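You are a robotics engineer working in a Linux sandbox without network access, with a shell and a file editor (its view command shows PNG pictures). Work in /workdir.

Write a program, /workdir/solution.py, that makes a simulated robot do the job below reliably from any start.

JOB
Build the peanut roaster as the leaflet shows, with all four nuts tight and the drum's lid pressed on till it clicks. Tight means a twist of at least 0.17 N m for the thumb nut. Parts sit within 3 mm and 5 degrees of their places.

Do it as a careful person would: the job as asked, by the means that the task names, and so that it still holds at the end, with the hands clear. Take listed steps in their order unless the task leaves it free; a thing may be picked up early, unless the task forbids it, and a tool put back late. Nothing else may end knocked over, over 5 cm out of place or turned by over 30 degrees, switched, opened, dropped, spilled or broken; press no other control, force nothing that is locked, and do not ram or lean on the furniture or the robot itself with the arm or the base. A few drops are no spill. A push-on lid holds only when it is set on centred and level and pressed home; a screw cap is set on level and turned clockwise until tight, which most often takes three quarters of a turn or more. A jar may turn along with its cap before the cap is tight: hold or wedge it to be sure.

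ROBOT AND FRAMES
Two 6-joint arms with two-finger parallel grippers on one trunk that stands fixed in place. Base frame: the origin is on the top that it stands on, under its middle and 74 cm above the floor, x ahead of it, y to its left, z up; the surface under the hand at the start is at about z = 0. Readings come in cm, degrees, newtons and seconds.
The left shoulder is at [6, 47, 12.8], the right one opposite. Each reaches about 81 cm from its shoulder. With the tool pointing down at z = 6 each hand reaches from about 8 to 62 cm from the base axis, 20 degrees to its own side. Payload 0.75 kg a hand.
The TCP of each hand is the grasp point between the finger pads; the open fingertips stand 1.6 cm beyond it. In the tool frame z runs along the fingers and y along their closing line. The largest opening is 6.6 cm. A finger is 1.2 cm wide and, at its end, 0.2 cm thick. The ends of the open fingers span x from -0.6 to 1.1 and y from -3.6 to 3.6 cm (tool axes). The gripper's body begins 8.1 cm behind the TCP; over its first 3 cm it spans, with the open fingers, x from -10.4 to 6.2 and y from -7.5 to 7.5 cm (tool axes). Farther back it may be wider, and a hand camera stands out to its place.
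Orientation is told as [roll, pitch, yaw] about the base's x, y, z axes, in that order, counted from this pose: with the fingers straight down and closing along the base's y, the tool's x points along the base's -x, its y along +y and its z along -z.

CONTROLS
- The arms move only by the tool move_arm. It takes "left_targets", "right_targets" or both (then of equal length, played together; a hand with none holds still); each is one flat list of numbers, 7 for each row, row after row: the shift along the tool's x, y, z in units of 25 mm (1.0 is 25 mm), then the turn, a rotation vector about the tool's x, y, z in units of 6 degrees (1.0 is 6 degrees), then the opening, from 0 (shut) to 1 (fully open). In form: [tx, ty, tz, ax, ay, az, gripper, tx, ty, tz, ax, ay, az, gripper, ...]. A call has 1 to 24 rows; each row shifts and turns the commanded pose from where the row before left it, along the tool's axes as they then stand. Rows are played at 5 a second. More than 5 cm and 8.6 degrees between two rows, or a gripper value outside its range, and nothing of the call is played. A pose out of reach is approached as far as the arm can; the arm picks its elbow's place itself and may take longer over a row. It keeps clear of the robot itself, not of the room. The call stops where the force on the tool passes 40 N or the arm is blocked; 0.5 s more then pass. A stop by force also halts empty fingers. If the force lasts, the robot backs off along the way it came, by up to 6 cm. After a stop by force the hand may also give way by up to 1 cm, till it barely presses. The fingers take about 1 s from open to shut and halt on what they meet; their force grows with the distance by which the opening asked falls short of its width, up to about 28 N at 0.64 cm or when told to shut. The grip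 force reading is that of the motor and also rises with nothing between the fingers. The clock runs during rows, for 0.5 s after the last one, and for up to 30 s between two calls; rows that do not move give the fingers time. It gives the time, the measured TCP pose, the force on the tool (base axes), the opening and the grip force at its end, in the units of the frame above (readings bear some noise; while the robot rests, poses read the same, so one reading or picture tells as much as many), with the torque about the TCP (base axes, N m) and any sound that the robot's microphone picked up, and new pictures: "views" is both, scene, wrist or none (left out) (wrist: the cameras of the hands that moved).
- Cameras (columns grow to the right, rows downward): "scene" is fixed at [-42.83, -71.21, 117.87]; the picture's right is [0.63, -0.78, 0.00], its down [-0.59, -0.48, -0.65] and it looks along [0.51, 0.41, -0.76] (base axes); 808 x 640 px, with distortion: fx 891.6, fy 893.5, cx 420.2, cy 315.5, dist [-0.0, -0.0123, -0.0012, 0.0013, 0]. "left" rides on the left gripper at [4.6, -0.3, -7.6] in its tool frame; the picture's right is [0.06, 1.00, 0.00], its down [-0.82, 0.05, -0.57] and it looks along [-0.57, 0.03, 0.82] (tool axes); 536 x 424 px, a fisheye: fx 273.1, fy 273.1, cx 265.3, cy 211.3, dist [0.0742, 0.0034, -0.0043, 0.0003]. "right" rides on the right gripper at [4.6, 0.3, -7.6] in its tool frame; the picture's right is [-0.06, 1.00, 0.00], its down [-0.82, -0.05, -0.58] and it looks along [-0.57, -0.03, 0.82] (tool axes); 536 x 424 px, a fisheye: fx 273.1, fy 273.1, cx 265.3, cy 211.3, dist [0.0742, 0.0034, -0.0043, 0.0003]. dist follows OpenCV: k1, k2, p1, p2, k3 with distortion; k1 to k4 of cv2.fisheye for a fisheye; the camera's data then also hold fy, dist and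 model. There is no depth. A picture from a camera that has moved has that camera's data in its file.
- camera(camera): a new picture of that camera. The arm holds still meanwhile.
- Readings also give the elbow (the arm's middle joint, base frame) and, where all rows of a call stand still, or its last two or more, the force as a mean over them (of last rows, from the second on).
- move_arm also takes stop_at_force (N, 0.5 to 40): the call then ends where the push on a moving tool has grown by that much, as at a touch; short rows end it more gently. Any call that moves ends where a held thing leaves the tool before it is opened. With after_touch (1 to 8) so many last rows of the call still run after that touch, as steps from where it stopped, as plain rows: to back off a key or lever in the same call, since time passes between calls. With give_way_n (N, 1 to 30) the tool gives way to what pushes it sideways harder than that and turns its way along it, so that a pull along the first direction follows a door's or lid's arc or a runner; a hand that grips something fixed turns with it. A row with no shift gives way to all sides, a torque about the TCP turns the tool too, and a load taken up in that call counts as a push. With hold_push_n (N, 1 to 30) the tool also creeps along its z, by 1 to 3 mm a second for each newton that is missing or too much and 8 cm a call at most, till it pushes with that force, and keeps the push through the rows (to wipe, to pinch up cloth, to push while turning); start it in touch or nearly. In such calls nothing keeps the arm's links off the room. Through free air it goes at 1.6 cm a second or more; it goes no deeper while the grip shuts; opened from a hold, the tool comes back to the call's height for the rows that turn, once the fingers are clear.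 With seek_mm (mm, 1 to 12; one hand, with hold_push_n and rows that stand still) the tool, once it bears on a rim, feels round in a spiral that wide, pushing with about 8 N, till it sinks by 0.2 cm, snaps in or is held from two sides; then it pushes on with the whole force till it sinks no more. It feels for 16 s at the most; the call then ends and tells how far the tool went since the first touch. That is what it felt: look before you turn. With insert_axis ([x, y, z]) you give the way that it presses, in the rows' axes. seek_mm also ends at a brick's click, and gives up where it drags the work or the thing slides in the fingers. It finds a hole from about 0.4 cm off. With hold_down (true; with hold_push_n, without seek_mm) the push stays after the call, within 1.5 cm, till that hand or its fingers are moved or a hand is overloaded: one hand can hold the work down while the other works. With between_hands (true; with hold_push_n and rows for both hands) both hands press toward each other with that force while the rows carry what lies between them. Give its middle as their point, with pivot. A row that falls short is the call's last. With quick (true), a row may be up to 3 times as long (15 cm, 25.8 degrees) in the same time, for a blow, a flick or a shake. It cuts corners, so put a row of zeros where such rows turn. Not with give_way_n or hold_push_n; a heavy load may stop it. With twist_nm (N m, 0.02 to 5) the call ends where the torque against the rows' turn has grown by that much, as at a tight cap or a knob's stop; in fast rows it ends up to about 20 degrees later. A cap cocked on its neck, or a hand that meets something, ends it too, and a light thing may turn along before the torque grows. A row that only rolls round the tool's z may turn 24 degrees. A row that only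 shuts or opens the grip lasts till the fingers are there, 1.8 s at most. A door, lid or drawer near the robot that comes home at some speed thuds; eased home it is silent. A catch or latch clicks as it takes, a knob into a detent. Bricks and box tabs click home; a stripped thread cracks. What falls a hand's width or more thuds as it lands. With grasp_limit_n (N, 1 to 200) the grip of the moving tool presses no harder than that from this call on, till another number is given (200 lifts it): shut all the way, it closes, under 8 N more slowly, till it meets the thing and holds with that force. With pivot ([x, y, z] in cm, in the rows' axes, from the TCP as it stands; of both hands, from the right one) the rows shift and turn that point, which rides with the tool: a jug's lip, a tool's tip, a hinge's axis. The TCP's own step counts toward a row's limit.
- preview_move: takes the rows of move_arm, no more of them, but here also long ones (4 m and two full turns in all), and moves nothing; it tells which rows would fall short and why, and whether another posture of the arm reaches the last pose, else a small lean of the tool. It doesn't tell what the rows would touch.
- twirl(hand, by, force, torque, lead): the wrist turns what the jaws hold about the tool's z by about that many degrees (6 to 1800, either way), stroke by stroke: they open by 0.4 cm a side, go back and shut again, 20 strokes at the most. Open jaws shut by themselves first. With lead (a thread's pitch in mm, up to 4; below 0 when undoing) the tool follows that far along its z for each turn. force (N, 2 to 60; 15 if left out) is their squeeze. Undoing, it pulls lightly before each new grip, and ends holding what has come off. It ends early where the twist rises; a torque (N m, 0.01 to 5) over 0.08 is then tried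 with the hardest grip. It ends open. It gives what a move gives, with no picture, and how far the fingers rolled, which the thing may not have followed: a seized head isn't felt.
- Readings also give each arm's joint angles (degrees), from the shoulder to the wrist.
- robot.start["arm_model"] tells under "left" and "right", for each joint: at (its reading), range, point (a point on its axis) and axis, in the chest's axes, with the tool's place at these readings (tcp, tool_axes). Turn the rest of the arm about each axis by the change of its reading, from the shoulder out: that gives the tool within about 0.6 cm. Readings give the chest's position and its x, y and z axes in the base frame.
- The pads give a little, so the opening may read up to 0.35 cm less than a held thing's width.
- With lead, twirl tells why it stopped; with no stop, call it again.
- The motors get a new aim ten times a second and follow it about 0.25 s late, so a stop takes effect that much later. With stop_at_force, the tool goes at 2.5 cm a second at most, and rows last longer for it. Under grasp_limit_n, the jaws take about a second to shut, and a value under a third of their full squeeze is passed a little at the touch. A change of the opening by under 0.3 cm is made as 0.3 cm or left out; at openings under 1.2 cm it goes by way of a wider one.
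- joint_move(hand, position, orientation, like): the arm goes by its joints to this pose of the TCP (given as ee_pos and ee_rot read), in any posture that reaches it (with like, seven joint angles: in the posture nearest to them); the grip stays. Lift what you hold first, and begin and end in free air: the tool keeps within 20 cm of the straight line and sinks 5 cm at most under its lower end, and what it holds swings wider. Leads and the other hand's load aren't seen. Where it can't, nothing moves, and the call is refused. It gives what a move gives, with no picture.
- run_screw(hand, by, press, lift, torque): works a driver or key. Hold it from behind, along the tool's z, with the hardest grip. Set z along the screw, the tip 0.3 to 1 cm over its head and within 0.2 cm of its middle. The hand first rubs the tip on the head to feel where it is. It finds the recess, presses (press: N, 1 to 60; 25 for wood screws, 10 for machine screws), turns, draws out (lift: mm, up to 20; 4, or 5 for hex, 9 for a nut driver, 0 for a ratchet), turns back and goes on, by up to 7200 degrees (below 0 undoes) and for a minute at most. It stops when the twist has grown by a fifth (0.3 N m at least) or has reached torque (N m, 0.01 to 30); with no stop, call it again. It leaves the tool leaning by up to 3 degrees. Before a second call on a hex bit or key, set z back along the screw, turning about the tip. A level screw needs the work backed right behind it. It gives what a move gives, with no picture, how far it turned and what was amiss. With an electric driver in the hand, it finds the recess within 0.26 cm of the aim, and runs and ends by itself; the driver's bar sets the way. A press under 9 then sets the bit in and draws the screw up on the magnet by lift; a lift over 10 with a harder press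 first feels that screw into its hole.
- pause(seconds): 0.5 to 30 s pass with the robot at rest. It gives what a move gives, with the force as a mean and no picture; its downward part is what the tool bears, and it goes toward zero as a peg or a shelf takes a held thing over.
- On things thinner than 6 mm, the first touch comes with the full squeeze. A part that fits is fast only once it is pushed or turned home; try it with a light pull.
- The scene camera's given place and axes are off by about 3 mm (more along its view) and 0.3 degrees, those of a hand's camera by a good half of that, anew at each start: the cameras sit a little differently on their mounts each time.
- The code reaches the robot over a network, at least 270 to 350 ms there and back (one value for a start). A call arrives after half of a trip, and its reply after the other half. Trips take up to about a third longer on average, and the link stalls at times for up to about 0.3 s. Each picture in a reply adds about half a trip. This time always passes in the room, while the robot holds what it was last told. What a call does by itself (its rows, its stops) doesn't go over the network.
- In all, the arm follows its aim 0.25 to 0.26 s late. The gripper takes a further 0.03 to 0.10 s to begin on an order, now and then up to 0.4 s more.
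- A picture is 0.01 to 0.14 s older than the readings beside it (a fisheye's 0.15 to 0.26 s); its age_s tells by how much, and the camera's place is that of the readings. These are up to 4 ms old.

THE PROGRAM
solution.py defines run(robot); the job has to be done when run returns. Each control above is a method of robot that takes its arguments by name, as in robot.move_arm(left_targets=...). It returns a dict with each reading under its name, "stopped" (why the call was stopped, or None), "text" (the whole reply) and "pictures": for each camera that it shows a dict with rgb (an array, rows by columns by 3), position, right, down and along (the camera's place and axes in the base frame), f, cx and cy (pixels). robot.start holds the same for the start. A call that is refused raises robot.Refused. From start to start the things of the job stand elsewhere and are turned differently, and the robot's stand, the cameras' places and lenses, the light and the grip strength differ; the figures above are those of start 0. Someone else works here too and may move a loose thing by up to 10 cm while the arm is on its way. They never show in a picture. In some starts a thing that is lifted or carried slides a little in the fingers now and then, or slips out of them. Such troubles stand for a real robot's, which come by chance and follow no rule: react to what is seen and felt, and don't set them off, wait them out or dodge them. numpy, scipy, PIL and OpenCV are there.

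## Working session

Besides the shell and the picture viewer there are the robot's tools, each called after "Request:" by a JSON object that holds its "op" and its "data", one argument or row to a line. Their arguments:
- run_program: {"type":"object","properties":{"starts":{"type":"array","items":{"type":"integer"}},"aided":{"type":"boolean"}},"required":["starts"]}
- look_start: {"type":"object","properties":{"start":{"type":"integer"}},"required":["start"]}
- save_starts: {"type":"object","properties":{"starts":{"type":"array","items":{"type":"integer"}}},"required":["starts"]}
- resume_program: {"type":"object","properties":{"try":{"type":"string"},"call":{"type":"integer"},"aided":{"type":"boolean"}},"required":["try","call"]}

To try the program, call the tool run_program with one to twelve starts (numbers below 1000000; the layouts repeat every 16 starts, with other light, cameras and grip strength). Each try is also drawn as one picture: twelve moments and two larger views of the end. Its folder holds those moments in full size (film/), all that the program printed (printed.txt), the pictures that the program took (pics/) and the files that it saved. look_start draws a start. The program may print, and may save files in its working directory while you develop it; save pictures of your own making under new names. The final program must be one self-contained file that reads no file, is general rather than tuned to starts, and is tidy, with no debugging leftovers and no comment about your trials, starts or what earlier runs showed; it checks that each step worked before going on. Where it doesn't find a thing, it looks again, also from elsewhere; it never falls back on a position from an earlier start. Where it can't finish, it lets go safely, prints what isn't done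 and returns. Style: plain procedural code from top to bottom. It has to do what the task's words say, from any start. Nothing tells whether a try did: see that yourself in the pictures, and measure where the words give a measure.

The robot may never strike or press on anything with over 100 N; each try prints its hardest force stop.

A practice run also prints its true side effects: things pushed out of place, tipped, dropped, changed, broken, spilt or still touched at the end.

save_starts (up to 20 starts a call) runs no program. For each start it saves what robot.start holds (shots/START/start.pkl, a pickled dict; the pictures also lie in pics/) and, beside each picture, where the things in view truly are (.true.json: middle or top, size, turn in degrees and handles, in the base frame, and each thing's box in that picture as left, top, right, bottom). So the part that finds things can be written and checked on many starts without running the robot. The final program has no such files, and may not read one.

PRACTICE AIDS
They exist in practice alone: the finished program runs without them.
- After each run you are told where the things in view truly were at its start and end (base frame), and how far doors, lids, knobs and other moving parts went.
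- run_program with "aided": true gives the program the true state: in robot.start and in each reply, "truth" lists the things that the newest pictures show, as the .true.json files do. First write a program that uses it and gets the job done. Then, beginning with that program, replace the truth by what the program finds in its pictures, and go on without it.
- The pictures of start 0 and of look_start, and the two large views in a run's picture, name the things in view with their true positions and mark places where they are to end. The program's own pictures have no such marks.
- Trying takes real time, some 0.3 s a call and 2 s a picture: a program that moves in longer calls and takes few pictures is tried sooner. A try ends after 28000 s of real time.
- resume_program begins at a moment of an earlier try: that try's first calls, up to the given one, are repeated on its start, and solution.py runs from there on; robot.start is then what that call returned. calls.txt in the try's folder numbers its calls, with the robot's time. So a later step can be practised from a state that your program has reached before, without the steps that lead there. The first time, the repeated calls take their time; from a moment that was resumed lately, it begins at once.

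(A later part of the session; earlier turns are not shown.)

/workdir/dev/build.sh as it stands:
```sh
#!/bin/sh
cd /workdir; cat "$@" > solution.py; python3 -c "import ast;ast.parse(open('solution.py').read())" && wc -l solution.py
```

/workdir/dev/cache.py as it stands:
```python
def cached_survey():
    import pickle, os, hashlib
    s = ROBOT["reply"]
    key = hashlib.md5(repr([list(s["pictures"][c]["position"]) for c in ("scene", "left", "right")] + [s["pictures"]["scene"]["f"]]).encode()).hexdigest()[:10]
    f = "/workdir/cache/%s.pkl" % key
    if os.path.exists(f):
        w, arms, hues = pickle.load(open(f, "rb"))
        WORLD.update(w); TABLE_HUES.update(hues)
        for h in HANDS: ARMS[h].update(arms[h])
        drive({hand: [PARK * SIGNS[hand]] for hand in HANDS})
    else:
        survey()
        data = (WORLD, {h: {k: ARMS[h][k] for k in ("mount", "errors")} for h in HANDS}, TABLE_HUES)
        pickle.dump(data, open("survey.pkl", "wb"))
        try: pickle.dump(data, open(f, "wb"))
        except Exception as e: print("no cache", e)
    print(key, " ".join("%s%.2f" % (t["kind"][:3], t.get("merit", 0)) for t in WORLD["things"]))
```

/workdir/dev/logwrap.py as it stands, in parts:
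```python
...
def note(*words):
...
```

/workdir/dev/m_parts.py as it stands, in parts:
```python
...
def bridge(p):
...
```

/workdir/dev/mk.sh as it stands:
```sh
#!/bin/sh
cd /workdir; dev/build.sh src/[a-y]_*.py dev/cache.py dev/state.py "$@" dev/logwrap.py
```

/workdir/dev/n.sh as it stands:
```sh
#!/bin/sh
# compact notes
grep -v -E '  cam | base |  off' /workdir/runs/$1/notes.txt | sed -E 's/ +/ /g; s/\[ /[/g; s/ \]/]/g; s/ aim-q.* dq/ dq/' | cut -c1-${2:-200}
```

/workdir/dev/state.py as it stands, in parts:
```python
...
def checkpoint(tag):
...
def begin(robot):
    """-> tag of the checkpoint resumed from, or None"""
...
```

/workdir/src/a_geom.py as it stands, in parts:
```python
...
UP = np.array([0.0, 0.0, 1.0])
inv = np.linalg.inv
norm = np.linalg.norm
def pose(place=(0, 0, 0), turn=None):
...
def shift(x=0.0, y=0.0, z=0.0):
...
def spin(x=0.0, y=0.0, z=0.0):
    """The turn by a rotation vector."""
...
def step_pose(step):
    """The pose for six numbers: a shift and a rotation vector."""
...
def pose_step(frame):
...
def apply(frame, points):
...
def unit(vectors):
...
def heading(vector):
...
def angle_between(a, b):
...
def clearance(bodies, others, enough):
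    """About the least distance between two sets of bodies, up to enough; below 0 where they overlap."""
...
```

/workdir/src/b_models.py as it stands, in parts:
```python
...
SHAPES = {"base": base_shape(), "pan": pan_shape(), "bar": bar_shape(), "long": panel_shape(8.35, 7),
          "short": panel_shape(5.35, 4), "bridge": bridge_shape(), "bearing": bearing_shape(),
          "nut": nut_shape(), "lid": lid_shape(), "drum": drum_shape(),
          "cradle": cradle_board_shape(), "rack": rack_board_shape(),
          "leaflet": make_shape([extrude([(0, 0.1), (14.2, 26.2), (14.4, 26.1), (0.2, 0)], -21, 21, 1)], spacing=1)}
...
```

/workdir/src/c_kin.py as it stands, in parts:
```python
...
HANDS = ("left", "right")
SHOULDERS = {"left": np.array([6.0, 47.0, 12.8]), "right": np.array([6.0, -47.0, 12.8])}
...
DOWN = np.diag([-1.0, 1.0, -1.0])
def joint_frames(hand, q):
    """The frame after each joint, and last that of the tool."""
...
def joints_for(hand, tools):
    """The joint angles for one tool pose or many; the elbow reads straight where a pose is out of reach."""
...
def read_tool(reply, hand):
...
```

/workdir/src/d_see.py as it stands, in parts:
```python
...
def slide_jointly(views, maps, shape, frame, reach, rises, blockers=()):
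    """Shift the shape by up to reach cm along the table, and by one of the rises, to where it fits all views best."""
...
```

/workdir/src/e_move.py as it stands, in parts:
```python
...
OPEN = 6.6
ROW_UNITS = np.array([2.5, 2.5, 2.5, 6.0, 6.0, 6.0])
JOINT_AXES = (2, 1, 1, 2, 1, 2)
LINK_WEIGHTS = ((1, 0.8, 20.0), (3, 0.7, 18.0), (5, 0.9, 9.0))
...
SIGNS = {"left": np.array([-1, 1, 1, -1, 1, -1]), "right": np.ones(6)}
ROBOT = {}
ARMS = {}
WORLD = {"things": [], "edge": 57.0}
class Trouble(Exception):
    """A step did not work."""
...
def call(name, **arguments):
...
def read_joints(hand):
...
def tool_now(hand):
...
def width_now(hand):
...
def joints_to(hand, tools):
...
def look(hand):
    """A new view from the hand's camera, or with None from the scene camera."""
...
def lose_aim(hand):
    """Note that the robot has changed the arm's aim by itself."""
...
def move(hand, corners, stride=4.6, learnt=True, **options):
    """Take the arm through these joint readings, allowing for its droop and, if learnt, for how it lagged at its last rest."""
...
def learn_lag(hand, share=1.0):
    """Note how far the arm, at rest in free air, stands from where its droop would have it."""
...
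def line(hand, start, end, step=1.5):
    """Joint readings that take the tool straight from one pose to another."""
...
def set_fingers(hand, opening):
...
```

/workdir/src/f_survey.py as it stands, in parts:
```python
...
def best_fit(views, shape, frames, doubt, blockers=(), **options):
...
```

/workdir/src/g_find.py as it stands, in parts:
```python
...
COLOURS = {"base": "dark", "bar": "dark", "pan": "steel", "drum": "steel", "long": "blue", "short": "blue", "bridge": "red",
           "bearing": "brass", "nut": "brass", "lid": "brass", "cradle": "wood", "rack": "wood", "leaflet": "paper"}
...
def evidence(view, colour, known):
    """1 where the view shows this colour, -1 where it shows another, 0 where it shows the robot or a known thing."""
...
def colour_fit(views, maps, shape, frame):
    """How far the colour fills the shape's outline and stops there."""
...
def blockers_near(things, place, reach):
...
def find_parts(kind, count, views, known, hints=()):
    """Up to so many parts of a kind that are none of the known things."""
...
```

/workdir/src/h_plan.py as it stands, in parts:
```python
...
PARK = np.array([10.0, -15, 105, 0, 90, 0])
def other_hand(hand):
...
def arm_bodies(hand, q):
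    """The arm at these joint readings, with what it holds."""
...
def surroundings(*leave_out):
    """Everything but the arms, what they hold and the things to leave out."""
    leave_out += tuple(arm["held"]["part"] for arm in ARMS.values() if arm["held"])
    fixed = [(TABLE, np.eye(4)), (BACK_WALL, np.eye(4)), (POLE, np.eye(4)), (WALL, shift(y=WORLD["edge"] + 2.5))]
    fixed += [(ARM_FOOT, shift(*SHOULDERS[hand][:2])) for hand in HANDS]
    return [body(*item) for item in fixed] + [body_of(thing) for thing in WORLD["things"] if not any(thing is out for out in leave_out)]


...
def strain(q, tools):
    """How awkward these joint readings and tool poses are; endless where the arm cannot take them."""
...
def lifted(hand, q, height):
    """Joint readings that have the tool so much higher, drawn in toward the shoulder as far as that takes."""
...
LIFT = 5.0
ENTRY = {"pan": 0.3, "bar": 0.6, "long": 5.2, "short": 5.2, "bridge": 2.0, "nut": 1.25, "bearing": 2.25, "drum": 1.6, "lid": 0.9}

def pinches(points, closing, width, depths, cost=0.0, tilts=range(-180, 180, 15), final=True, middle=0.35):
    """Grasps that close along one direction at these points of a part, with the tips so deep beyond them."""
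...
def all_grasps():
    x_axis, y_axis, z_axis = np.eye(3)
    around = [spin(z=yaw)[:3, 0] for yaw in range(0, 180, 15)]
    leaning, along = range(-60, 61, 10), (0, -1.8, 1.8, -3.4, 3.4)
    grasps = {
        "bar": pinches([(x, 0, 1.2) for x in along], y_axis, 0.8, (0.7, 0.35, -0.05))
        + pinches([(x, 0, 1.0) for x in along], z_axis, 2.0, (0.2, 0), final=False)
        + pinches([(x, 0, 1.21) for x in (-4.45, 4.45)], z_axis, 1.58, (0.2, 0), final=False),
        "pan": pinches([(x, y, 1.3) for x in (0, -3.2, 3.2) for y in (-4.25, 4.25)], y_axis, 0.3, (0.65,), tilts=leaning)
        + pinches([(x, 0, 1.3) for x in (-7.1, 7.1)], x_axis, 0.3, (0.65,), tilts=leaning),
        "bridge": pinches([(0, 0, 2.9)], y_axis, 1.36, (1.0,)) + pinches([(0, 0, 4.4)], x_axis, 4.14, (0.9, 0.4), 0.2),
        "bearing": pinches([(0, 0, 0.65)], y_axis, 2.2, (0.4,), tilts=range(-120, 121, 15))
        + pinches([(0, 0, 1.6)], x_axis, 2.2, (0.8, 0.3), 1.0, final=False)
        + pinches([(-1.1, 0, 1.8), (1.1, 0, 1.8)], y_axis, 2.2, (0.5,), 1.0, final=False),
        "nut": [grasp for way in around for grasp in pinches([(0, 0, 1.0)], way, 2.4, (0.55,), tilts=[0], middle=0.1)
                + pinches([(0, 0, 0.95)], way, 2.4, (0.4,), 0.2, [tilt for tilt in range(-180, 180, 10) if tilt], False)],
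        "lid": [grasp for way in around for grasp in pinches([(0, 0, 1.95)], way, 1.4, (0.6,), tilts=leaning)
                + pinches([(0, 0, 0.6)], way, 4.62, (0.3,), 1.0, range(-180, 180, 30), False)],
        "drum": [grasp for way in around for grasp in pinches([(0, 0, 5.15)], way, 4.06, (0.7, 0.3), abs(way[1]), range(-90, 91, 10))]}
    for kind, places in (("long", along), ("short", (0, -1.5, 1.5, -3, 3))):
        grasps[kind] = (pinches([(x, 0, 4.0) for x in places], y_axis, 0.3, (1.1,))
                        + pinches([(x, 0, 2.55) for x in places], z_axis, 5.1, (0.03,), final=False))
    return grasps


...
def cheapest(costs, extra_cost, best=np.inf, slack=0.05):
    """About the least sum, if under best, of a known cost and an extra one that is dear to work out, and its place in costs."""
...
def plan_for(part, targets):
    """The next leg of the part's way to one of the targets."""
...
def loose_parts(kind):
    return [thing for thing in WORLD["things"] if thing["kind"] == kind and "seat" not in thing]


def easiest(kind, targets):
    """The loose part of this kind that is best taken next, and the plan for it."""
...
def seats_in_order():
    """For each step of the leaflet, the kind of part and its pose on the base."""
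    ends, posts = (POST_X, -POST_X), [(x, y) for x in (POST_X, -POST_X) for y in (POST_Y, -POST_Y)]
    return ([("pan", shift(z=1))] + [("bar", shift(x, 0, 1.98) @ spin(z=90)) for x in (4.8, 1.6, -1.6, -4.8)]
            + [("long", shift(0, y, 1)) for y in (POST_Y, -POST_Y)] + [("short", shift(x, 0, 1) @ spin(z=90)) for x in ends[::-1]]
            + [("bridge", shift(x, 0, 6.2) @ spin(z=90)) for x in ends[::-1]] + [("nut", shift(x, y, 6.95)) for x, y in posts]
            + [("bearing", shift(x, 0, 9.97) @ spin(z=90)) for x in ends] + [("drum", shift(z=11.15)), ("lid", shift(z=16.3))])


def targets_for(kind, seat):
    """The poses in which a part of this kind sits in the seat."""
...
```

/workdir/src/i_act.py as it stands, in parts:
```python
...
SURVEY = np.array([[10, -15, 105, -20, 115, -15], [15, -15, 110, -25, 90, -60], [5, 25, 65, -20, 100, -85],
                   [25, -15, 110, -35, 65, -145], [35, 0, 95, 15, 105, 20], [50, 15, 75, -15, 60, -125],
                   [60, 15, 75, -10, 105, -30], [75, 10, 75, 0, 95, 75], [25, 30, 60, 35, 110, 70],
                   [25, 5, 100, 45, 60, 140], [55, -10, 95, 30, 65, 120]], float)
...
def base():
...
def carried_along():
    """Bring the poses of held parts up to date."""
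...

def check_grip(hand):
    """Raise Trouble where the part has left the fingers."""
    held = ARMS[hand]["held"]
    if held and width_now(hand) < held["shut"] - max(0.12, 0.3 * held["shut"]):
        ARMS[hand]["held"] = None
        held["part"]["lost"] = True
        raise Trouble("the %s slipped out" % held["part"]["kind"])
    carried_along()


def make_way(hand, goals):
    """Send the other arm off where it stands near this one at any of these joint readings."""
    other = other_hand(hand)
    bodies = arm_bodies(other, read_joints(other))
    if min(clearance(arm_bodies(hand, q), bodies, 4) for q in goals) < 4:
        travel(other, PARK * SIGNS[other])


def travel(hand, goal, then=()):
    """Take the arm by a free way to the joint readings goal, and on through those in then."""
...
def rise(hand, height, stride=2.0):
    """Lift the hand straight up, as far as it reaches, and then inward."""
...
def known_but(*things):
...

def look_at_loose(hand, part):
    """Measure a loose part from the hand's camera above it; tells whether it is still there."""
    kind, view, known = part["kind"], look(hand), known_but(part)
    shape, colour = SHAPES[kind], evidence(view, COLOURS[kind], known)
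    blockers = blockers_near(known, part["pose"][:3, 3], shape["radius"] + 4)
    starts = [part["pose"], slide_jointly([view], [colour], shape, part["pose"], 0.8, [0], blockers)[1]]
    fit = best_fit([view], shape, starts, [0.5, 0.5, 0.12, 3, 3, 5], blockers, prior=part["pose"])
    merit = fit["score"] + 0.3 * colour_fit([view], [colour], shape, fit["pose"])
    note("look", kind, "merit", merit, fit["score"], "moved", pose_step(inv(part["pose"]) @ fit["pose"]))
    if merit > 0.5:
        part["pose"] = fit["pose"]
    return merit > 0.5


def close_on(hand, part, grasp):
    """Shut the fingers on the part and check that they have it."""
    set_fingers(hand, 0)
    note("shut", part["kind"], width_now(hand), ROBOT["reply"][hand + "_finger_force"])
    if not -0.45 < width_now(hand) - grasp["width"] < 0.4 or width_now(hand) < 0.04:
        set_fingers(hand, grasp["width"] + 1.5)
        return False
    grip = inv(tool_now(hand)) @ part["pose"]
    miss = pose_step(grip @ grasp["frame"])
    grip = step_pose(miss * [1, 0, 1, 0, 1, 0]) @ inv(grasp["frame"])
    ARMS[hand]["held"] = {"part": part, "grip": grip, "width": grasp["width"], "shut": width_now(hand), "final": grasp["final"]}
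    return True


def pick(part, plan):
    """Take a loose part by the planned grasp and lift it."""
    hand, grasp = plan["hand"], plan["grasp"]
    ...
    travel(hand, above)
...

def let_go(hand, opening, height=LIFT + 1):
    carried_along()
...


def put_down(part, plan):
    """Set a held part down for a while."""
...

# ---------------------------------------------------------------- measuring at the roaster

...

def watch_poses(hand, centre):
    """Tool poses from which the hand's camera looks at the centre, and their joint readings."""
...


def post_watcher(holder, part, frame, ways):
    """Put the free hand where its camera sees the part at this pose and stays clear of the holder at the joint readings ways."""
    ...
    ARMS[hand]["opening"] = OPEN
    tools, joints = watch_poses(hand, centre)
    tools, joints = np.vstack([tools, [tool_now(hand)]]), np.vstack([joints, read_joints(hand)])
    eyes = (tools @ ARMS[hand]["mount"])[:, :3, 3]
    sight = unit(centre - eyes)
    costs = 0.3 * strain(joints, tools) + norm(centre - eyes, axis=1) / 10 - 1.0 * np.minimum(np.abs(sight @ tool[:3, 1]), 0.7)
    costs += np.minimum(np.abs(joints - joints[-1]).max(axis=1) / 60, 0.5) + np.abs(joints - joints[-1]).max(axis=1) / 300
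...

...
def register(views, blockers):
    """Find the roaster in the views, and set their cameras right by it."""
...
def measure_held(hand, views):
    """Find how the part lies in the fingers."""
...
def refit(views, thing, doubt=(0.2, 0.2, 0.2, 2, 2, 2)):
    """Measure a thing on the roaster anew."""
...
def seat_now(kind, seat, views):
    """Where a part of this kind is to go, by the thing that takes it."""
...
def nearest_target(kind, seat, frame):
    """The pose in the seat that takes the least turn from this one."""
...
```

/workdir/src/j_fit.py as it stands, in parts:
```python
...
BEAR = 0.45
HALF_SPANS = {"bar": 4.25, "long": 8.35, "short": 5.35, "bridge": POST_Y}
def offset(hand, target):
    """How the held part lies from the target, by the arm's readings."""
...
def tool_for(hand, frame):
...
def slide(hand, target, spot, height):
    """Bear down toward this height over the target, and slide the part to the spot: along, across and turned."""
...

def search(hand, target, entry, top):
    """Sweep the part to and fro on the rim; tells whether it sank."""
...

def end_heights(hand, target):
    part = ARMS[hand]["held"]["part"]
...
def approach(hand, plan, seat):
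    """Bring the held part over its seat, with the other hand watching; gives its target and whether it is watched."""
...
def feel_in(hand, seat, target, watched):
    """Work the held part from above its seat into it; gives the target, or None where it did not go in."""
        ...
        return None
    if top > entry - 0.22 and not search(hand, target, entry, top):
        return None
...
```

```bash
cd /workdir && dev/n.sh 015_start0 220 | head -14;  dev/n.sh 015_start0 220 | tail -4
```

```text
[1 112s] slide None 0.52 -> [0.01 0.22 0.92 0.62 0.33 0.43] F [-2.5, 3.2, 3.4] dq [0.04 -0.03 0.05 -0.1 -0.06 0.06] ([8.2, 9.7], 1, 25.0)
[2 113s] slide None 0.52 -> [0.01 0.22 0.92 0.62 0.33 0.43] F [-2.7, 3.9, 3.7] dq [0. 0. 0. 0. 0. 0.] ([8.2, 9.7], 1, 25.0)
[3 115s] open [0.1 0.15 3.07 -1.57 -0.88] lead [0.03 0.4 -0.18 -0.82 -0.05 0.3] Tz 0.00 w 3.27 0.00 [(0.6, -107.0)] [([31.5, -2.0], -90.0)]
[4 120s] centre [0.1 0.06 2.36 0.14 -0.22] lead [0.07 -0.01 0.53 -0.7 -0.65 0.12] Tz -0.03 w 3.27 0.00 [(0.7, -107.0)] [([31.5, -2.0], -90.0)]
[6 125s] s0 [0.05 0.13 2. 0.25 0.27] lead [0. -0.15 0.07 -0.61 -0.35 0.44] Tz 0.00 w 1.95 0.00 [(0.7, -107.0)] [([31.5, -2.0], -90.0)]
[7 128s] s1 [0.09 0.09 1.97 0.12 0.31] lead [0.01 -0.22 0.12 -0.62 -0.24 0.25] Tz 0.01 w 1.95 0.00 [(0.7, -107.0)] [([31.5, -2.0], -90.0)]
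[8 132s] s2 [-0. 0.17 1.97 0.48 0.07] lead [0.03 -0.19 0.06 -0.68 -0.52 0.38] Tz 0.01 w 1.95 0.20 [(0.7, -107.0)] [([31.5, -2.0], -90.0)]
[9 136s] s3 [0.07 0.16 2.06 0.34 0.1] lead [-0. -0.22 0.29 -0.7 -0.62 0.45] Tz -0.01 w 1.95 0.00 [(0.7, -107.0)] [([31.5, -2.0], -90.0)]
[10 140s] s4 [0.07 0.12 2.05 0.25 0.27] lead [-0. -0.19 0.24 -0.61 -0.48 0.33] Tz 0.01 w 1.95 0.00 [(0.7, -107.0)] [([31.5, -2.0], -90.0)]
[11 143s] s5 [0.1 0.09 1.99 -0.03 0.32] lead [0.02 -0.16 0.07 -0.65 -0.14 0.76] Tz 0.04 w 1.95 0.00 [(0.7, -107.0)] [([31.5, -2.0], -90.0)]
[12 147s] s6 [0.03 0.18 1.99 0.31 -0.03] lead [0.05 -0.16 0.05 -0.8 -0.45 0.42] Tz 0.01 w 1.95 0.10 [(0.7, -107.0)] [([31.5, -2.0], -90.0)]
[13 151s] s7 [0.03 0.18 1.99 0.3 -0.04] lead [0.05 -0.16 0.05 -0.81 -0.45 0.83] Tz 0.02 w 1.95 0.00 [(0.7, -107.0)] [([31.5, -2.0], -90.0)]
[14 154s] s8 [0.02 0.12 1.96 0.21 0.13] lead [0.07 -0.14 -0.02 -0.72 -0.28 0.63] Tz -0.01 w 1.95 0.20 [(0.7, -107.0)] [([31.5, -2.0], -90.0)]
[15 158s] s9 [0. 0.14 1.97 0.37 0.23] lead [0.02 -0.15 0. -0.6 -0.38 0.65] Tz 0.03 w 1.95 0.10 [(0.7, -107.0)] [([31.5, -2.0], -90.0)]
[40 248s] CHECKPOINT ('run down', 'left', array([[0.96, 0.27, 0. , 36.59],
 [-0.27, 0.96, -0. , 6.58],
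 [-0. , -0. , 1. , 6.95],
 [0. , 0. , 0. , 1.]]))
```

```bash
cd /workdir
cat > /tmp/k.py <<'E'
exec(open('/workdir/dev/load.py').read())
X=[];Y=[]
for run in ('012_start0','012_start1','012_start4','011_start0','011_start1','010_start0','010_start1','010_start2','010_start4'):
    try: L=pickle.load(open(f'/workdir/runs/{run}/log.pkl','rb'))
    except Exception: continue
    cmd={h:read_tool(L['start'],h) for h in HANDS};ok={h:True for h in HANDS}
    for n,kw,r in L['calls']:
        if n=='twirl': ok[kw['hand']]=False
        if n!='move_arm' or 'time' not in r: continue
        for h in HANDS:
            if h+'_targets' in kw:
                for row in np.reshape(kw[h+'_targets'],(-1,7)): cmd[h]=cmd[h]@step_pose(row[:6]*ROW_UNITS)
                if r['stopped'] or 'out of reach' in r['text']: ok[h]=False
                if not ok[h]: continue
                q=joints_for(h,read_tool(r,h));F=joint_frames(h,q);p=F[-1][:3,3]
                tau=[F[j][:3,JOINT_AXES[j]]@(np.cross((p-F[j][:3,3])/100,r[h+'_ft_force'])+r[h+'_ft_torque']) for j in range(6)]
                load=np.zeros(6)
                for link, weight, reach in LINK_WEIGHTS:
                    centre = F[link][:3, 3] + reach * F[link][:3, 2]
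                    for j in range(link + 1):
                        a, ax = centre - F[j][:3, 3], F[j][:3, JOINT_AXES[j]]
                        load[j] += weight * (a[0] * ax[1] - a[1] * ax[0])
                X.append([joints_for(h,cmd[h])-q,load]);Y.append(tau)
X=np.array(X);Y=np.array(Y);print(len(X))
for j in range(6):
    A=np.c_[X[:,0,j],X[:,1,j],np.ones(len(X))];c=np.linalg.lstsq(A,Y[:,j],rcond=None)[0]
    print(j,c.round(4).tolist(),'res',np.std(Y[:,j]-A@c).round(3),'sd',Y[:,j].std().round(3),'lead sd',X[:,0,j].std().round(2))
E
python /tmp/k.py
```

```text
479
0 [-0.1636, 0.0, 0.0084] res 0.374 sd 0.377 lead sd 0.25
1 [-0.8574, -0.0158, 0.654] res 1.198 sd 1.38 lead sd 0.84
2 [-0.5173, 0.0364, -1.4819] res 1.04 sd 1.099 lead sd 0.69
3 [-0.0348, 0.0005, 0.0293] res 0.163 sd 0.164 lead sd 0.48
4 [-0.2194, -0.071, -0.0447] res 0.782 sd 0.791 lead sd 0.48
5 [-0.0169, 0.0, 0.0032] res 0.028 sd 0.029 lead sd 0.39
```

```bash
cd /workdir && python - <<'E'
import re
def sub(f,a,b,n=1):
    s=open(f).read();assert a in s,(f,a);open(f,'w').write(s.replace(a,b) if n==0 else s.replace(a,b,n))
P='src/h_plan.py'
sub(P,'"nut": 1.25, "bearing": 2.25, "drum": 1.6, "lid": 0.9}','"nut": 0.6, "bearing": 2.25, "drum": 1.6, "lid": 0.75}')
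sub(P,'pinches([(0, 0, 1.0)], way, 2.4, (0.55,), tilts=[0], middle=0.1)','pinches([(0, 0, 1.0)], way, 2.4, (0.45,), tilts=[0], middle=0.3)')
sub(P,'("nut", shift(x, y, 6.95))','("nut", shift(x, y, 7.6))')
sub(P,'if thing["kind"] == kind and "seat" not in thing]','if thing["kind"] == kind and "seat" not in thing and not thing.get("lost")]')

I='src/i_act.py'
s=open(I).read()
a=s.index('def check_grip(hand):');b=s.index('def make_way(')
s=s[:a]+'''def mark_lost(part):
    """Note that the part has to be looked for, at about the place under its last pose."""
    part.pop("seat", None)
    part.update(lost=True, pose=shift(z=-apply(part["pose"], SHAPES[part["kind"]]["corners"])[:, 2].min()) @ part["pose"])


def check_grip(hand):
    """Raise Trouble where the part has left the fingers."""
    held = ARMS[hand]["held"]
    carried_along()
    if held and (width_now(hand) < held["shut"] - max(0.12, 0.3 * held["shut"]) or "left the tool" in str(ROBOT["reply"]["stopped"])):
        ARMS[hand]["held"] = None
        mark_lost(held["part"])
        raise Trouble("the %s slipped out" % held["part"]["kind"])


'''+s[b:]
a=s.index('def look_at_loose(');b=s.index('def close_on(')
s=s[:a]+'''def look_at_part(hand, part, doubt, reach):
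    """Measure a part from the hand's camera; tells whether it is still about where it was."""
    kind, view, known = part["kind"], look(hand), known_but(part)
    shape, colour = SHAPES[kind], evidence(view, COLOURS[kind], known)
    blockers = blockers_near(known, part["pose"][:3, 3], shape["radius"] + 4)
    starts = [part["pose"], slide_jointly([view], [colour], shape, part["pose"], reach, [0], blockers)[1]]
    fit = best_fit([view], shape, starts, doubt, blockers, prior=part["pose"])
    merit = fit["score"] + 0.3 * colour_fit([view], [colour], shape, fit["pose"])
    note("look", kind, "merit", merit, fit["score"], "moved", pose_step(inv(part["pose"]) @ fit["pose"]))
    if merit > 0.5:
        part["pose"] = fit["pose"]
    return merit > 0.5


def grasp_miss(hand, part, grasp):
    return pose_step(inv(part["pose"] @ grasp["frame"]) @ tool_now(hand))


def reach_for(hand, part, grasp, back):
    """Bring the open fingers round the part, coming from this shift away; tells whether the part is still there."""
    for attempt in range(4):
        tool = part["pose"] @ grasp["frame"]
        start = shift(*(back * (1 if attempt == 0 else 0.6))) @ tool
        move(hand, [joints_to(hand, shift(*back * 0.5) @ start)] * (attempt == 0) + [joints_to(hand, start)], 1.2)
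        if attempt == 0:
            learn_lag(hand, 0.6)
        arrived = move(hand, line(hand, start, tool), 1.0)
        if not look_at_part(hand, part, [0.25, 0.25, 0.1, 1.5, 1.5, 3], 0.4):
            return False
        miss = grasp_miss(hand, part, grasp)
        note("reach", part["kind"], miss, ROBOT["reply"][hand + "_ft_force"])
        if not arrived or np.all(np.abs(miss[:3]) < [0.22, 0.3, 0.22]):
            break
        learn_lag(hand, 0.6)
    return norm(miss[:3]) < 0.7


'''+s[b:]
a=s.index('def pick(');b=s.index('def let_go(')
s=s[:a]+'''def go_above(hand, tool):
    """Take the open hand to where its camera looks down on this pose of the tool."""
    low, obstacles = joints_to(hand, tool), surroundings()
    ARMS[hand]["opening"] = OPEN
    heights = [lifted(hand, low, height) for height in (6.5, 9, 12, 15)]
    above = next((q for q in heights if clearance(arm_bodies(hand, q), obstacles, 1) >= 1), heights[-1])
    make_way(hand, [low, above])
    travel(hand, above)


def pick(part, plan):
    """Take a loose part by the planned grasp and lift it."""
    hand, grasp = plan["hand"], plan["grasp"]
    go_above(hand, part["pose"] @ grasp["frame"])
    there = look_at_part(hand, part, [0.5, 0.5, 0.12, 3, 3, 5], 0.8)
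    if there:
        ARMS[hand]["opening"] = plan["opening"]
        there = reach_for(hand, part, grasp, 3 * UP) and close_on(hand, part, grasp)
        rise(hand, 6)
    if not there:
        mark_lost(part)
        raise Trouble("the %s was not where it had been seen" % part["kind"])


'''+s[b:]
a=s.index('# ---------------------------------------------------------------- measuring at the roaster')
s=s[:a]+'''def hand_over(part, plan):
    """Pass a held part to the other hand."""
    giver, taker, grasp = plan["hand"], other_hand(plan["hand"]), plan["taken"]
    goal = joints_to(giver, tool_for(giver, plan["meeting"]))
    make_way(giver, [goal])
    travel(giver, goal)
    measure_held(giver, [look(giver)])
    ARMS[taker]["opening"] = OPEN
    travel(taker, joints_to(taker, part["pose"] @ grasp["frame"] @ shift(z=-6)))
    check_grip(giver)
    given, back = ARMS[giver]["held"], -3 * (part["pose"] @ grasp["frame"])[:3, 2]
    taken = look_at_part(taker, part, [0.5, 0.5, 0.5, 3, 3, 3], 0.8)
    if taken:
        ARMS[taker]["opening"] = min(grasp["width"] + 2, OPEN)
        taken = reach_for(taker, part, grasp, back) and close_on(taker, part, grasp)
    leaver = giver if taken else taker
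    if taken:
        ARMS[giver]["held"] = None
        set_fingers(giver, given["width"] + 1.5)
    move(leaver, line(leaver, tool_now(leaver), tool_now(leaver) @ shift(z=-5)), 1.5, learnt=False)
    check_grip(other_hand(leaver))
    if not taken:
        raise Trouble("the %s hand could not take the %s" % (taker, part["kind"]))


# ---------------------------------------------------------------- looking for lost parts


def watch_poses(hand, centre, elevations, distances):
    """Tool poses from which the hand's camera looks at the centre, and their joint readings."""
    cameras = []
    for azimuth in range(0, 360, 20):
        for elevation in elevations:
            for distance in distances:
                facing = shift(*centre) @ spin(z=azimuth) @ spin(y=-elevation) @ shift(x=distance) @ spin(y=-90) @ spin(z=90)
                cameras += [facing @ spin(z=roll) @ spin(x=-14) for roll in range(0, 360, 45)]
    tools = np.array(cameras) @ inv(ARMS[hand]["mount"])
    return tools, joints_to(hand, tools)


def free_hands():
    return [hand for hand in HANDS if not ARMS[hand]["held"]]


def views_round(centre, count):
    """Look at a place from several sides."""
    views, obstacles = [], surroundings()
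    hand = min(free_hands(), key=lambda hand: norm(SHOULDERS[hand] - centre))
    ARMS[hand]["opening"] = OPEN
    tools, joints = watch_poses(hand, centre, (50, 65, 80), (25, 30))
    sights = unit(centre - (tools @ ARMS[hand]["mount"])[:, :3, 3])
    costs = strain(joints, tools) + sights[:, 2]
    for _ in range(count):
        _, at = cheapest(costs + np.abs(joints - read_joints(hand)).max(axis=1) / 150,
                         lambda number: 0 if clearance(arm_bodies(hand, joints[number]), obstacles, 3) >= 3 else np.inf)
        if at:
            make_way(hand, [joints[at]])
            travel(hand, joints[at])
            views.append(look(hand))
            costs = costs + 3 * np.exp(-(norm(sights - sights[at], axis=1) / 0.6) ** 2)
    return views


def views_all_over():
    """Go through the poses of the survey again, as far as they are free."""
    views = []
    for hand in free_hands():
        ARMS[hand]["opening"] = OPEN
        for q in SURVEY * SIGNS[hand]:
            if clearance(arm_bodies(hand, q), surroundings(), 2) >= 2:
                make_way(hand, [q])
                travel(hand, q)
                views.append(look(hand))
        travel(hand, PARK * SIGNS[hand])
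    return views


def seek(part):
    """Find a lost part: first near its last place, then all over the table."""
    kind, views = part["kind"], []
    place = apply(part["pose"], SHAPES[kind]["middle"])
    for more_views in (lambda: views_round(place * [1, 1, 0] + UP, 3), views_all_over):
        views += more_views()
        found = find_parts(kind, 1, views + [look(None)], known_but(part))
        if found:
            note("FOUND", kind, found[0]["merit"], found[0]["pose"][:3, 3], "tilt", angle_between(found[0]["pose"][:3, 2], UP))
            part.update(pose=found[0]["pose"], lost=False)
            return
    raise Trouble("the %s is nowhere to be seen" % kind)


'''+s[a:]
a=s.rindex('def watch_poses(hand, centre):');b=s.index('def post_watcher(')
s=s[:a]+s[b:]
s=s.replace('tools, joints = watch_poses(hand, centre)\n','tools, joints = watch_poses(hand, centre, (25, 40, 55), (19, 24, 30))\n')
s=s.replace('np.abs(sight @ tool[:3, 1]), 0.7)','np.abs(sight @ tool[:3, int(part["kind"] != "nut")]), 0.7)')
s=s.replace('''    leave_out += tuple''','''    leave_out += tuple''')
open(I,'w').write(s)

J='src/j_fit.py'
s=open(J).read()
a=s.index('def search(');b=s.index('def end_heights(')
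s=s[:a]+'''def has_sunk(hand, target, top):
    """Whether the part has sunk from this height on the rim; a short part has to show it by going on."""
    kind, height = ARMS[hand]["held"]["part"]["kind"], offset(hand, target)[2]
    enough = max(ENTRY[kind] - 0.38, 0.14)
    return height < enough or height < top - 0.17 and (kind in HALF_SPANS or slide(hand, target, None, height - 0.65) < enough)


def search(hand, target, entry, top):
    """Sweep the part to and fro on the rim; tells whether it sank."""
    side = 1 if offset(hand, target)[1] > 0 else -1
    for number, along in enumerate((0, 0.1, -0.1, 0.03, 0.2, -0.2)):
        for across in (0.25 * side, -0.25 * side):
            slide(hand, target, np.array([along, across, 0]), entry - BEAR - 0.04 * number)
            if has_sunk(hand, target, top):
                return True
        side = -side
    return False


'''+s[b:]
s=s.replace('if top > entry - 0.22 and not search(hand, target, entry, top):','if not has_sunk(hand, target, entry - 0.05) and not search(hand, target, entry, top):')
open(J,'w').write(s)
E
cat > src/k_build.py <<'E'


# ---------------------------------------------------------------- nuts and lid

NUT_DOWN = 6.95
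STROKE = 90.0


def roll(hand, steps, **options):
    """Work the wrist's roll and the fingers alone, by pairs of a turn and an opening; tells whether they all ran."""
    arm, rows = ARMS[hand], []
    for turn, opening in steps:
        rows += [0.0] * 5 + [turn / 6, opening / OPEN]
        arm.update(aim=arm["aim"] + [0, 0, 0, 0, 0, turn], opening=opening)
    stopped = call("move_arm", views="none", **{hand + "_targets": rows}, **options)["stopped"]
    if stopped:
        lose_aim(hand)
    return not stopped


def turning_grasp(nut):
    """The hand and the tool pose that can best turn the nut, with the fingers closing across the bridge."""
    over = pose([*nut["pose"][:2, 3], NUT_DOWN + 2.25]) @ spin(z=heading(base()["pose"][:3, 0]))
    choices = [(hand, over @ spin(z=yaw) @ pose(turn=DOWN) @ shift(x=-0.08)) for hand in HANDS for yaw in (90, -90)]

    def effort(choice):
        tools = np.array([choice[1] @ spin(z=side * STROKE / 2) for side in (-1, 1)])
        return strain(joints_to(choice[0], tools), tools).sum()

    return min(choices, key=effort)


def state(hand, tool, tag):
    r = ROBOT["reply"]
    note(tag, pose_step(inv(tool) @ tool_now(hand))[:3], "lead", ARMS[hand]["aim"] - read_joints(hand), "Tz", r[hand + "_ft_torque"][2], "w", width_now(hand), r[hand + "_finger_force"],
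         [(t["foot_top_z"][0], t["yaw"]) for t in r.get("truth") or [] if "nut" in t["name"] and norm(t["centre"] - tool[:3, 3]) < 3], [(t["centre"][:2], t["yaw"]) for t in r.get("truth") or [] if "base" in t["name"]])


def tighten(nut):
    hand, tool = turning_grasp(nut)
    make_way(hand, [joints_to(hand, tool)])
    ARMS[hand]["opening"] = 3.4
    travel(hand, joints_to(hand, shift(z=4.5) @ tool))
    grasp = {"frame": inv(nut["pose"]) @ tool}
    reach_for(hand, nut, grasp, 3 * UP)
    tool = nut["pose"] @ grasp["frame"]
    checkpoint(("tighten", hand, tool))
    roll(hand, [(22.5, 3.1)] * 2)
    for n in range(34):
        roll(hand, [(0, 3.1)] + [(-22.5, 3.1)] * 4 + [(0, 2.0)] + [(22.5, 2.0)] * 4)
        state(hand, tool, "s%d" % n)
        if ROBOT["reply"]["stopped"] or ARMS[hand]["aim"][5] - read_joints(hand)[5] > 2.5:
            break
    checkpoint(("run down", hand, tool))
    roll(hand, [(0, 3.1)] + [(-22.5, 3.1)] * 4 + [(0, 0)])
    for n in range(12):
        roll(hand, [(3, 0)])
        state(hand, tool, "t%d" % n)
        if abs(ROBOT["reply"][hand + "_ft_torque"][2]) > 0.3:
            break
    roll(hand, [(0, 3.1)])
    rise(hand, 6)
    nut["seat"] = shift(z=NUT_DOWN - nut["seat"][2, 3]) @ nut["seat"]
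    nut["pose"] = base()["pose"] @ nut["seat"]
    views = [look(hand), look(other_hand(hand))]
    register(views, [])
    note("NUT HEIGHT", refit(views, nut, (0.1, 0.1, 0.4, 1, 1, 1))["pose"][2, 3])


def press_lid(hand, target):
    checkpoint(("lid", hand, target))
    for depth in (0, 0.5, 1, 1.5, 2, 2.5, 3):
        move(hand, [joints_to(hand, tool_for(hand, shift(z=-depth) @ target))], 0.3)
        r = ROBOT["reply"]
        note("  press", depth, offset(hand, target), r[hand + "_ft_force"], [l for l in r["text"].split("\n") if "sound" in l or "click" in l])
        if "click" in r["text"] or r["stopped"]:
            break
    move(hand, [joints_to(hand, tool_now(hand))], 1)
    return True


# ---------------------------------------------------------------- the job


def check_seated(hand, part, seat):
    """Look at a part that has been let go, and raise Trouble unless it sits in its seat."""
    kind, views = part["kind"], [look(hand), look(other_hand(hand))]
    register(views, [(SHAPES[kind], part["pose"])])
    part["pose"] = target = nearest_target(kind, seat_now(kind, seat, views), part["pose"])
    fit = refit(views, part, (0.3, 0.3, 0.3, 3, 3, 3))
    miss = pose_step(inv(target) @ fit["pose"])
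    filled = colour_fit(views, [evidence(view, COLOURS[kind], known_but(part)) for view in views], SHAPES[kind], fit["pose"])
    note("RESULT", kind, fit["score"], filled, round(fit["length"]), miss)
    if fit["score"] < 0.3 or norm(miss[:3]) > (0.5 if kind in ("lid", "drum", "nut") else 0.25) or norm(miss[3:]) > 5:
        mark_lost(part)
        raise Trouble("the %s does not sit right" % kind)
    part.update(pose=fit["pose"], seat=inv(base()["pose"]) @ fit["pose"], meant=nearest_target(kind, seat, inv(base()["pose"]) @ fit["pose"]))


def insert(part, plan, seat):
    """Set a held part into its seat and let go."""
    hand, kind = plan["hand"], part["kind"]
    aimed, watched = approach(hand, plan, seat)
    target = feel_in(hand, seat, aimed, watched)
    if target is None or not (press_lid if kind == "lid" else push_home)(hand, target):
        ARMS[hand]["held"]["failures"] = ARMS[hand]["held"].get("failures", 0) + 1
        ARMS[hand]["held"]["final"] = ARMS[hand]["held"]["failures"] < 3
        rise(hand, max(ENTRY[kind] + 3 - offset(hand, aimed)[2], 2))
        raise Trouble("the %s did not go in" % kind)
    let_go(hand, plan["release"])
    part["pose"] = target
    check_seated(hand, part, seat)


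def next_leg(kind, seat):
    """Take a part of this kind one leg of its way to the seat; gives the part once it sits there."""
    targets = targets_for(kind, base()["pose"] @ seat)
    part = next((arm["held"]["part"] for arm in ARMS.values() if arm["held"]), None)
    if part is None:
        for lost in [thing for thing in WORLD["things"] if thing.get("lost") and thing["kind"] == kind]:
            seek(lost)
        part, plan = easiest(kind, targets)
        if part is None:
            raise Trouble("no %s can be taken" % kind)
        note("PICK", kind, plan["hand"], part["pose"][:3, 3], plan["cost"], "final" if plan.get("final") else "handover" if "meeting" in plan else "stopover")
        pick(part, plan)
    plan = plan_for(part, targets)
    if plan["cost"] == np.inf:
        raise Trouble("the %s cannot be set down as it is held" % kind)
    if "meeting" in plan:
        hand_over(part, plan)
    elif plan["final"]:
        insert(part, plan, seat)
        return part
    else:
        put_down(part, plan)


def mount(kind, seat):
    """Bring a part of this kind to the seat, trying again after each mishap."""
    for _ in range(10):
        try:
            part = next_leg(kind, seat)
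        except Trouble as trouble:
            note("TROUBLE", trouble)
            continue
        if part:
            return part
    raise Trouble("no %s could be fitted" % kind)
E
cat > dev/x5.py <<'E'


def run(robot):
    tag = begin(robot)
    order = seats_in_order()
    for kind, seat in order[9:11] + [order[13], order[11]] + order[15:]:
        part = mount(kind, seat)
        if kind == "nut":
            tighten(part)
        checkpoint(("done", kind))
    for hand in HANDS:
        travel(hand, PARK * SIGNS[hand])
E
dev/mk.sh dev/x5.py && time python dev/mock.py 0 && grep -v -E '  cam | base |  off|slide| s[0-9]+ | t[0-9]+ ' /tmp/mock/notes.txt | cut -c1-150 | grep -E 'PICK|TROU|RESULT|FOUND'
```

```text
2259 solution.py
a92f91ab59 bas0.00 lea0.84 rac0.65 cra0.74 lon0.76 lon0.75 sho0.76 sho0.74 dru0.72 pan0.93 bri0.95 bri0.93 lid0.82 bea0.87 bea0.85 nut0.89 nut0.86 nut0.85 nut0.82 bar0.83 bar0.98 bar0.94 bar0.91
Traceback (most recent call last):
  File "solution.py", line 2255, in run
    real_run(Logged(robot))
    ~~~~~~~~^^^^^^^^^^^^^^^
  File "solution.py", line 2221, in run
    tighten(part)
    ~~~~~~~^^^^^^
  File "solution.py", line 2062, in tighten
    roll(hand, [(0, 3.1)] + [(-22.5, 3.1)] * 4 + [(0, 0)])
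    ~~~~^^^^^^^^^^^^^^^^^^^^^^^^^^^^^^^^^^^^^^^^^^^^^^^^^^
  File "solution.py", line 2022, in roll
    stopped = call("move_arm", views="none", **{hand + "_targets": rows}, **options)["stopped"]
              ~~~~^^^^^^^^^^^^^^^^^^^^^^^^^^^^^^^^^^^^^^^^^^^^^^^^^^^^^^^^^^^^^^^^^^
  File "solution.py", line 629, in call
    ROBOT["reply"] = getattr(ROBOT["link"], name)(**arguments)
                     ~~~~~~~~~~~~~~~~~~~~~~~~~~~~^^^^^^^^^^^^^
  File "solution.py", line 2239, in f
    r = getattr(self.robot, name)(**kw)
  File "/workdir/dev/mock.py", line 28, in move_arm
    w=(ARMS[h]['held']['width'] if ARMS[h]['held'] else f.f_locals['grasp']['width'] if f else 2.4)-0.05
                                                        ~~~~~~~~~~~~~~~~~~~^^^^^^^^^
KeyError: 'width'

real 5 cpu 8
[1 1s] PICK bridge right [ 42.63 -40.72   1.16] 1.92 final
[22 31s] RESULT bridge 0.75 0.80 2084 [0. 0. 0. 0. 0. 0.]
[23 32s] PICK bridge right [ 27.87 -55.27   0.13] 0.39 final
[44 62s] RESULT bridge 0.75 0.80 1652 [0. 0. 0. 0. 0. 0.]
[45 62s] PICK nut left [25.28 16.72  0.95] 0.61 final
[65 92s] RESULT nut 0.75 0.80 391 [-0.  0.  0. -0.  0. -0.]
real	0m5.914s
user	0m7.590s
sys	0m0.120s
```

```bash
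cd /workdir && sed -i "s/f.f_locals\['grasp'\]\['width'\]/f.f_locals['grasp'].get('width',2.4)/" dev/mock.py && for s in 0 1 2 4; do python dev/mock.py $s | tail -5 | cut -c1-200; grep -E 'PICK|TROU|FOUND' /tmp/mock/notes.txt | cut -c1-150; done; rm cache/st_*
```

```text
a92f91ab59 bas0.00 lea0.84 rac0.65 cra0.74 lon0.76 lon0.75 sho0.76 sho0.74 dru0.72 pan0.93 bri0.95 bri0.93 lid0.82 bea0.87 bea0.85 nut0.89 nut0.86 nut0.85 nut0.82 bar0.83 bar0.98 bar0.94 bar0.91
real 15 cpu 20
[1 1s] PICK bridge right [ 42.63 -40.72   1.16] 1.92 final
[23 32s] PICK bridge right [ 27.87 -55.27   0.13] 0.39 final
[45 62s] PICK nut left [25.28 16.72  0.95] 0.61 final
[125 214s] PICK nut right [17.78  8.17 -0.06] 0.50 final
[205 367s] PICK bearing left [29.9  13.67  1.  ] 7.19 stopover
[216 387s] PICK bearing right [16. -5.  0.] 0.34 final
[237 422s] PICK bearing left [34.5  16.8   0.94] 0.50 final
[258 452s] PICK drum left [45.81 29.82  7.91] 1.80 final
[279 482s] PICK lid right [42.81  0.1   0.04] 1.23 final
de8c1e3441 bas0.00 lea0.77 rac0.64 cra0.70 lon0.72 lon0.57 sho0.67 sho0.68 dru0.55 pan0.83 bri0.83 bri0.87 lid0.79 bea0.76 bea0.69 nut0.79 nut0.76 nut0.73 nut0.72 bar0.95 bar0.92 bar0.89 bar0.91
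real 15 cpu 20
[1 3s] PICK bridge right [ 45.64 -34.56   1.  ] 2.99 final
[24 34s] PICK bridge right [ 33.34 -49.05   0.03] 0.46 final
[46 61s] PICK nut left [18.51 19.04 -0.05] 0.36 final
[126 214s] PICK nut left [27.94 32.13  1.06] 6.85 stopover
[137 231s] PICK nut right [16.  -0.5  0. ] 0.65 final
[217 385s] PICK bearing left [35.16 21.85  0.99] 3.93 final
[239 419s] PICK bearing left [15.64 25.3  -0.  ] 0.50 final
[259 446s] PICK drum left [46.44 34.79  7.94] 1.10 final
[281 480s] PICK lid left [15.25 36.39  0.12] 1.42 final
e8d63d6c41 bas0.00 lea0.80 rac0.66 cra0.66 lon0.73 lon0.73 sho0.68 sho0.72 dru0.72 pan0.90 bri0.92 bri0.95 lid0.89 bea0.86 bea0.75 nut0.83 nut0.88 nut0.82 nut0.88 bar0.99 bar0.99 bar0.93 bar0.93
real 16 cpu 20
[1 2s] PICK bridge right [ 25.83 -30.7    1.12] 3.19 final
[23 29s] PICK bridge right [ 51.24 -44.4    1.04] 4.39 final
[47 63s] PICK nut left [43.21  4.35 -0.04] 0.56 final
[127 215s] PICK nut left [31.83 17.83  0.96] 7.34 stopover
[139 235s] PICK nut right [16.  4.  0.] 0.73 final
[219 389s] PICK bearing left [34.91 21.83  0.93] 4.41 final
[241 424s] PICK bearing left [42.47 11.19 -0.02] 1.50 final
[261 452s] PICK drum left [46.21 34.85  7.88] 1.16 final
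[282 482s] PICK lid left [19.06 18.11  0.6 ] 0.80 final
93927d0bf3 bas0.00 lea0.78 rac0.69 cra0.67 lon0.70 lon0.69 sho0.71 sho0.80 dru0.73 pan0.91 bri0.89 bri0.93 lid0.80 bea0.82 bea0.80 nut0.80 nut0.84 nut0.90 nut0.81 bar1.01 bar0.99 bar0.89 bar0.98
real 16 cpu 21
[1 3s] PICK bridge right [ 39.68 -33.78   1.14] 2.44 final
[23 31s] PICK bridge right [ 48.51 -38.15   1.01] 0.39 final
[45 57s] PICK nut left [18.27 25.09 -0.1 ] 0.55 final
[125 207s] PICK nut left [26.57 33.94  0.93] 6.86 stopover
[136 225s] PICK nut right [16.  -0.5  0. ] 0.60 final
[216 380s] PICK bearing left [35.34 22.01  0.99] 6.67 stopover
[227 398s] PICK bearing right [16.  -0.5  0. ] 0.47 final
[248 431s] PICK bearing left [19.04 37.46 -0.02] 1.13 final
[269 461s] PICK drum left [46.68 34.96  7.92] 1.59 final
[290 491s] PICK lid left [45.76  6.66  0.05] 1.03 final
```

```bash
cd /workdir && sed -i 's/^    print(key, " ".join/    WORLD["key"] = key\n    print(key, " ".join/' dev/cache.py && cat > dev/x5.py <<'E'


def run(robot):
    tag = begin(robot)
    order = seats_in_order()
    for kind, seat in order[9:11] + ([order[13]] if WORLD["key"][:3] in ("a92", "de8") else order[15:]):
        part = mount(kind, seat)
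        if kind == "nut":
            tighten(part)
        checkpoint(("done", kind))
    for hand in HANDS:
        travel(hand, PARK * SIGNS[hand])
E
dev/mk.sh dev/x5.py
```

```text
2260 solution.py
```

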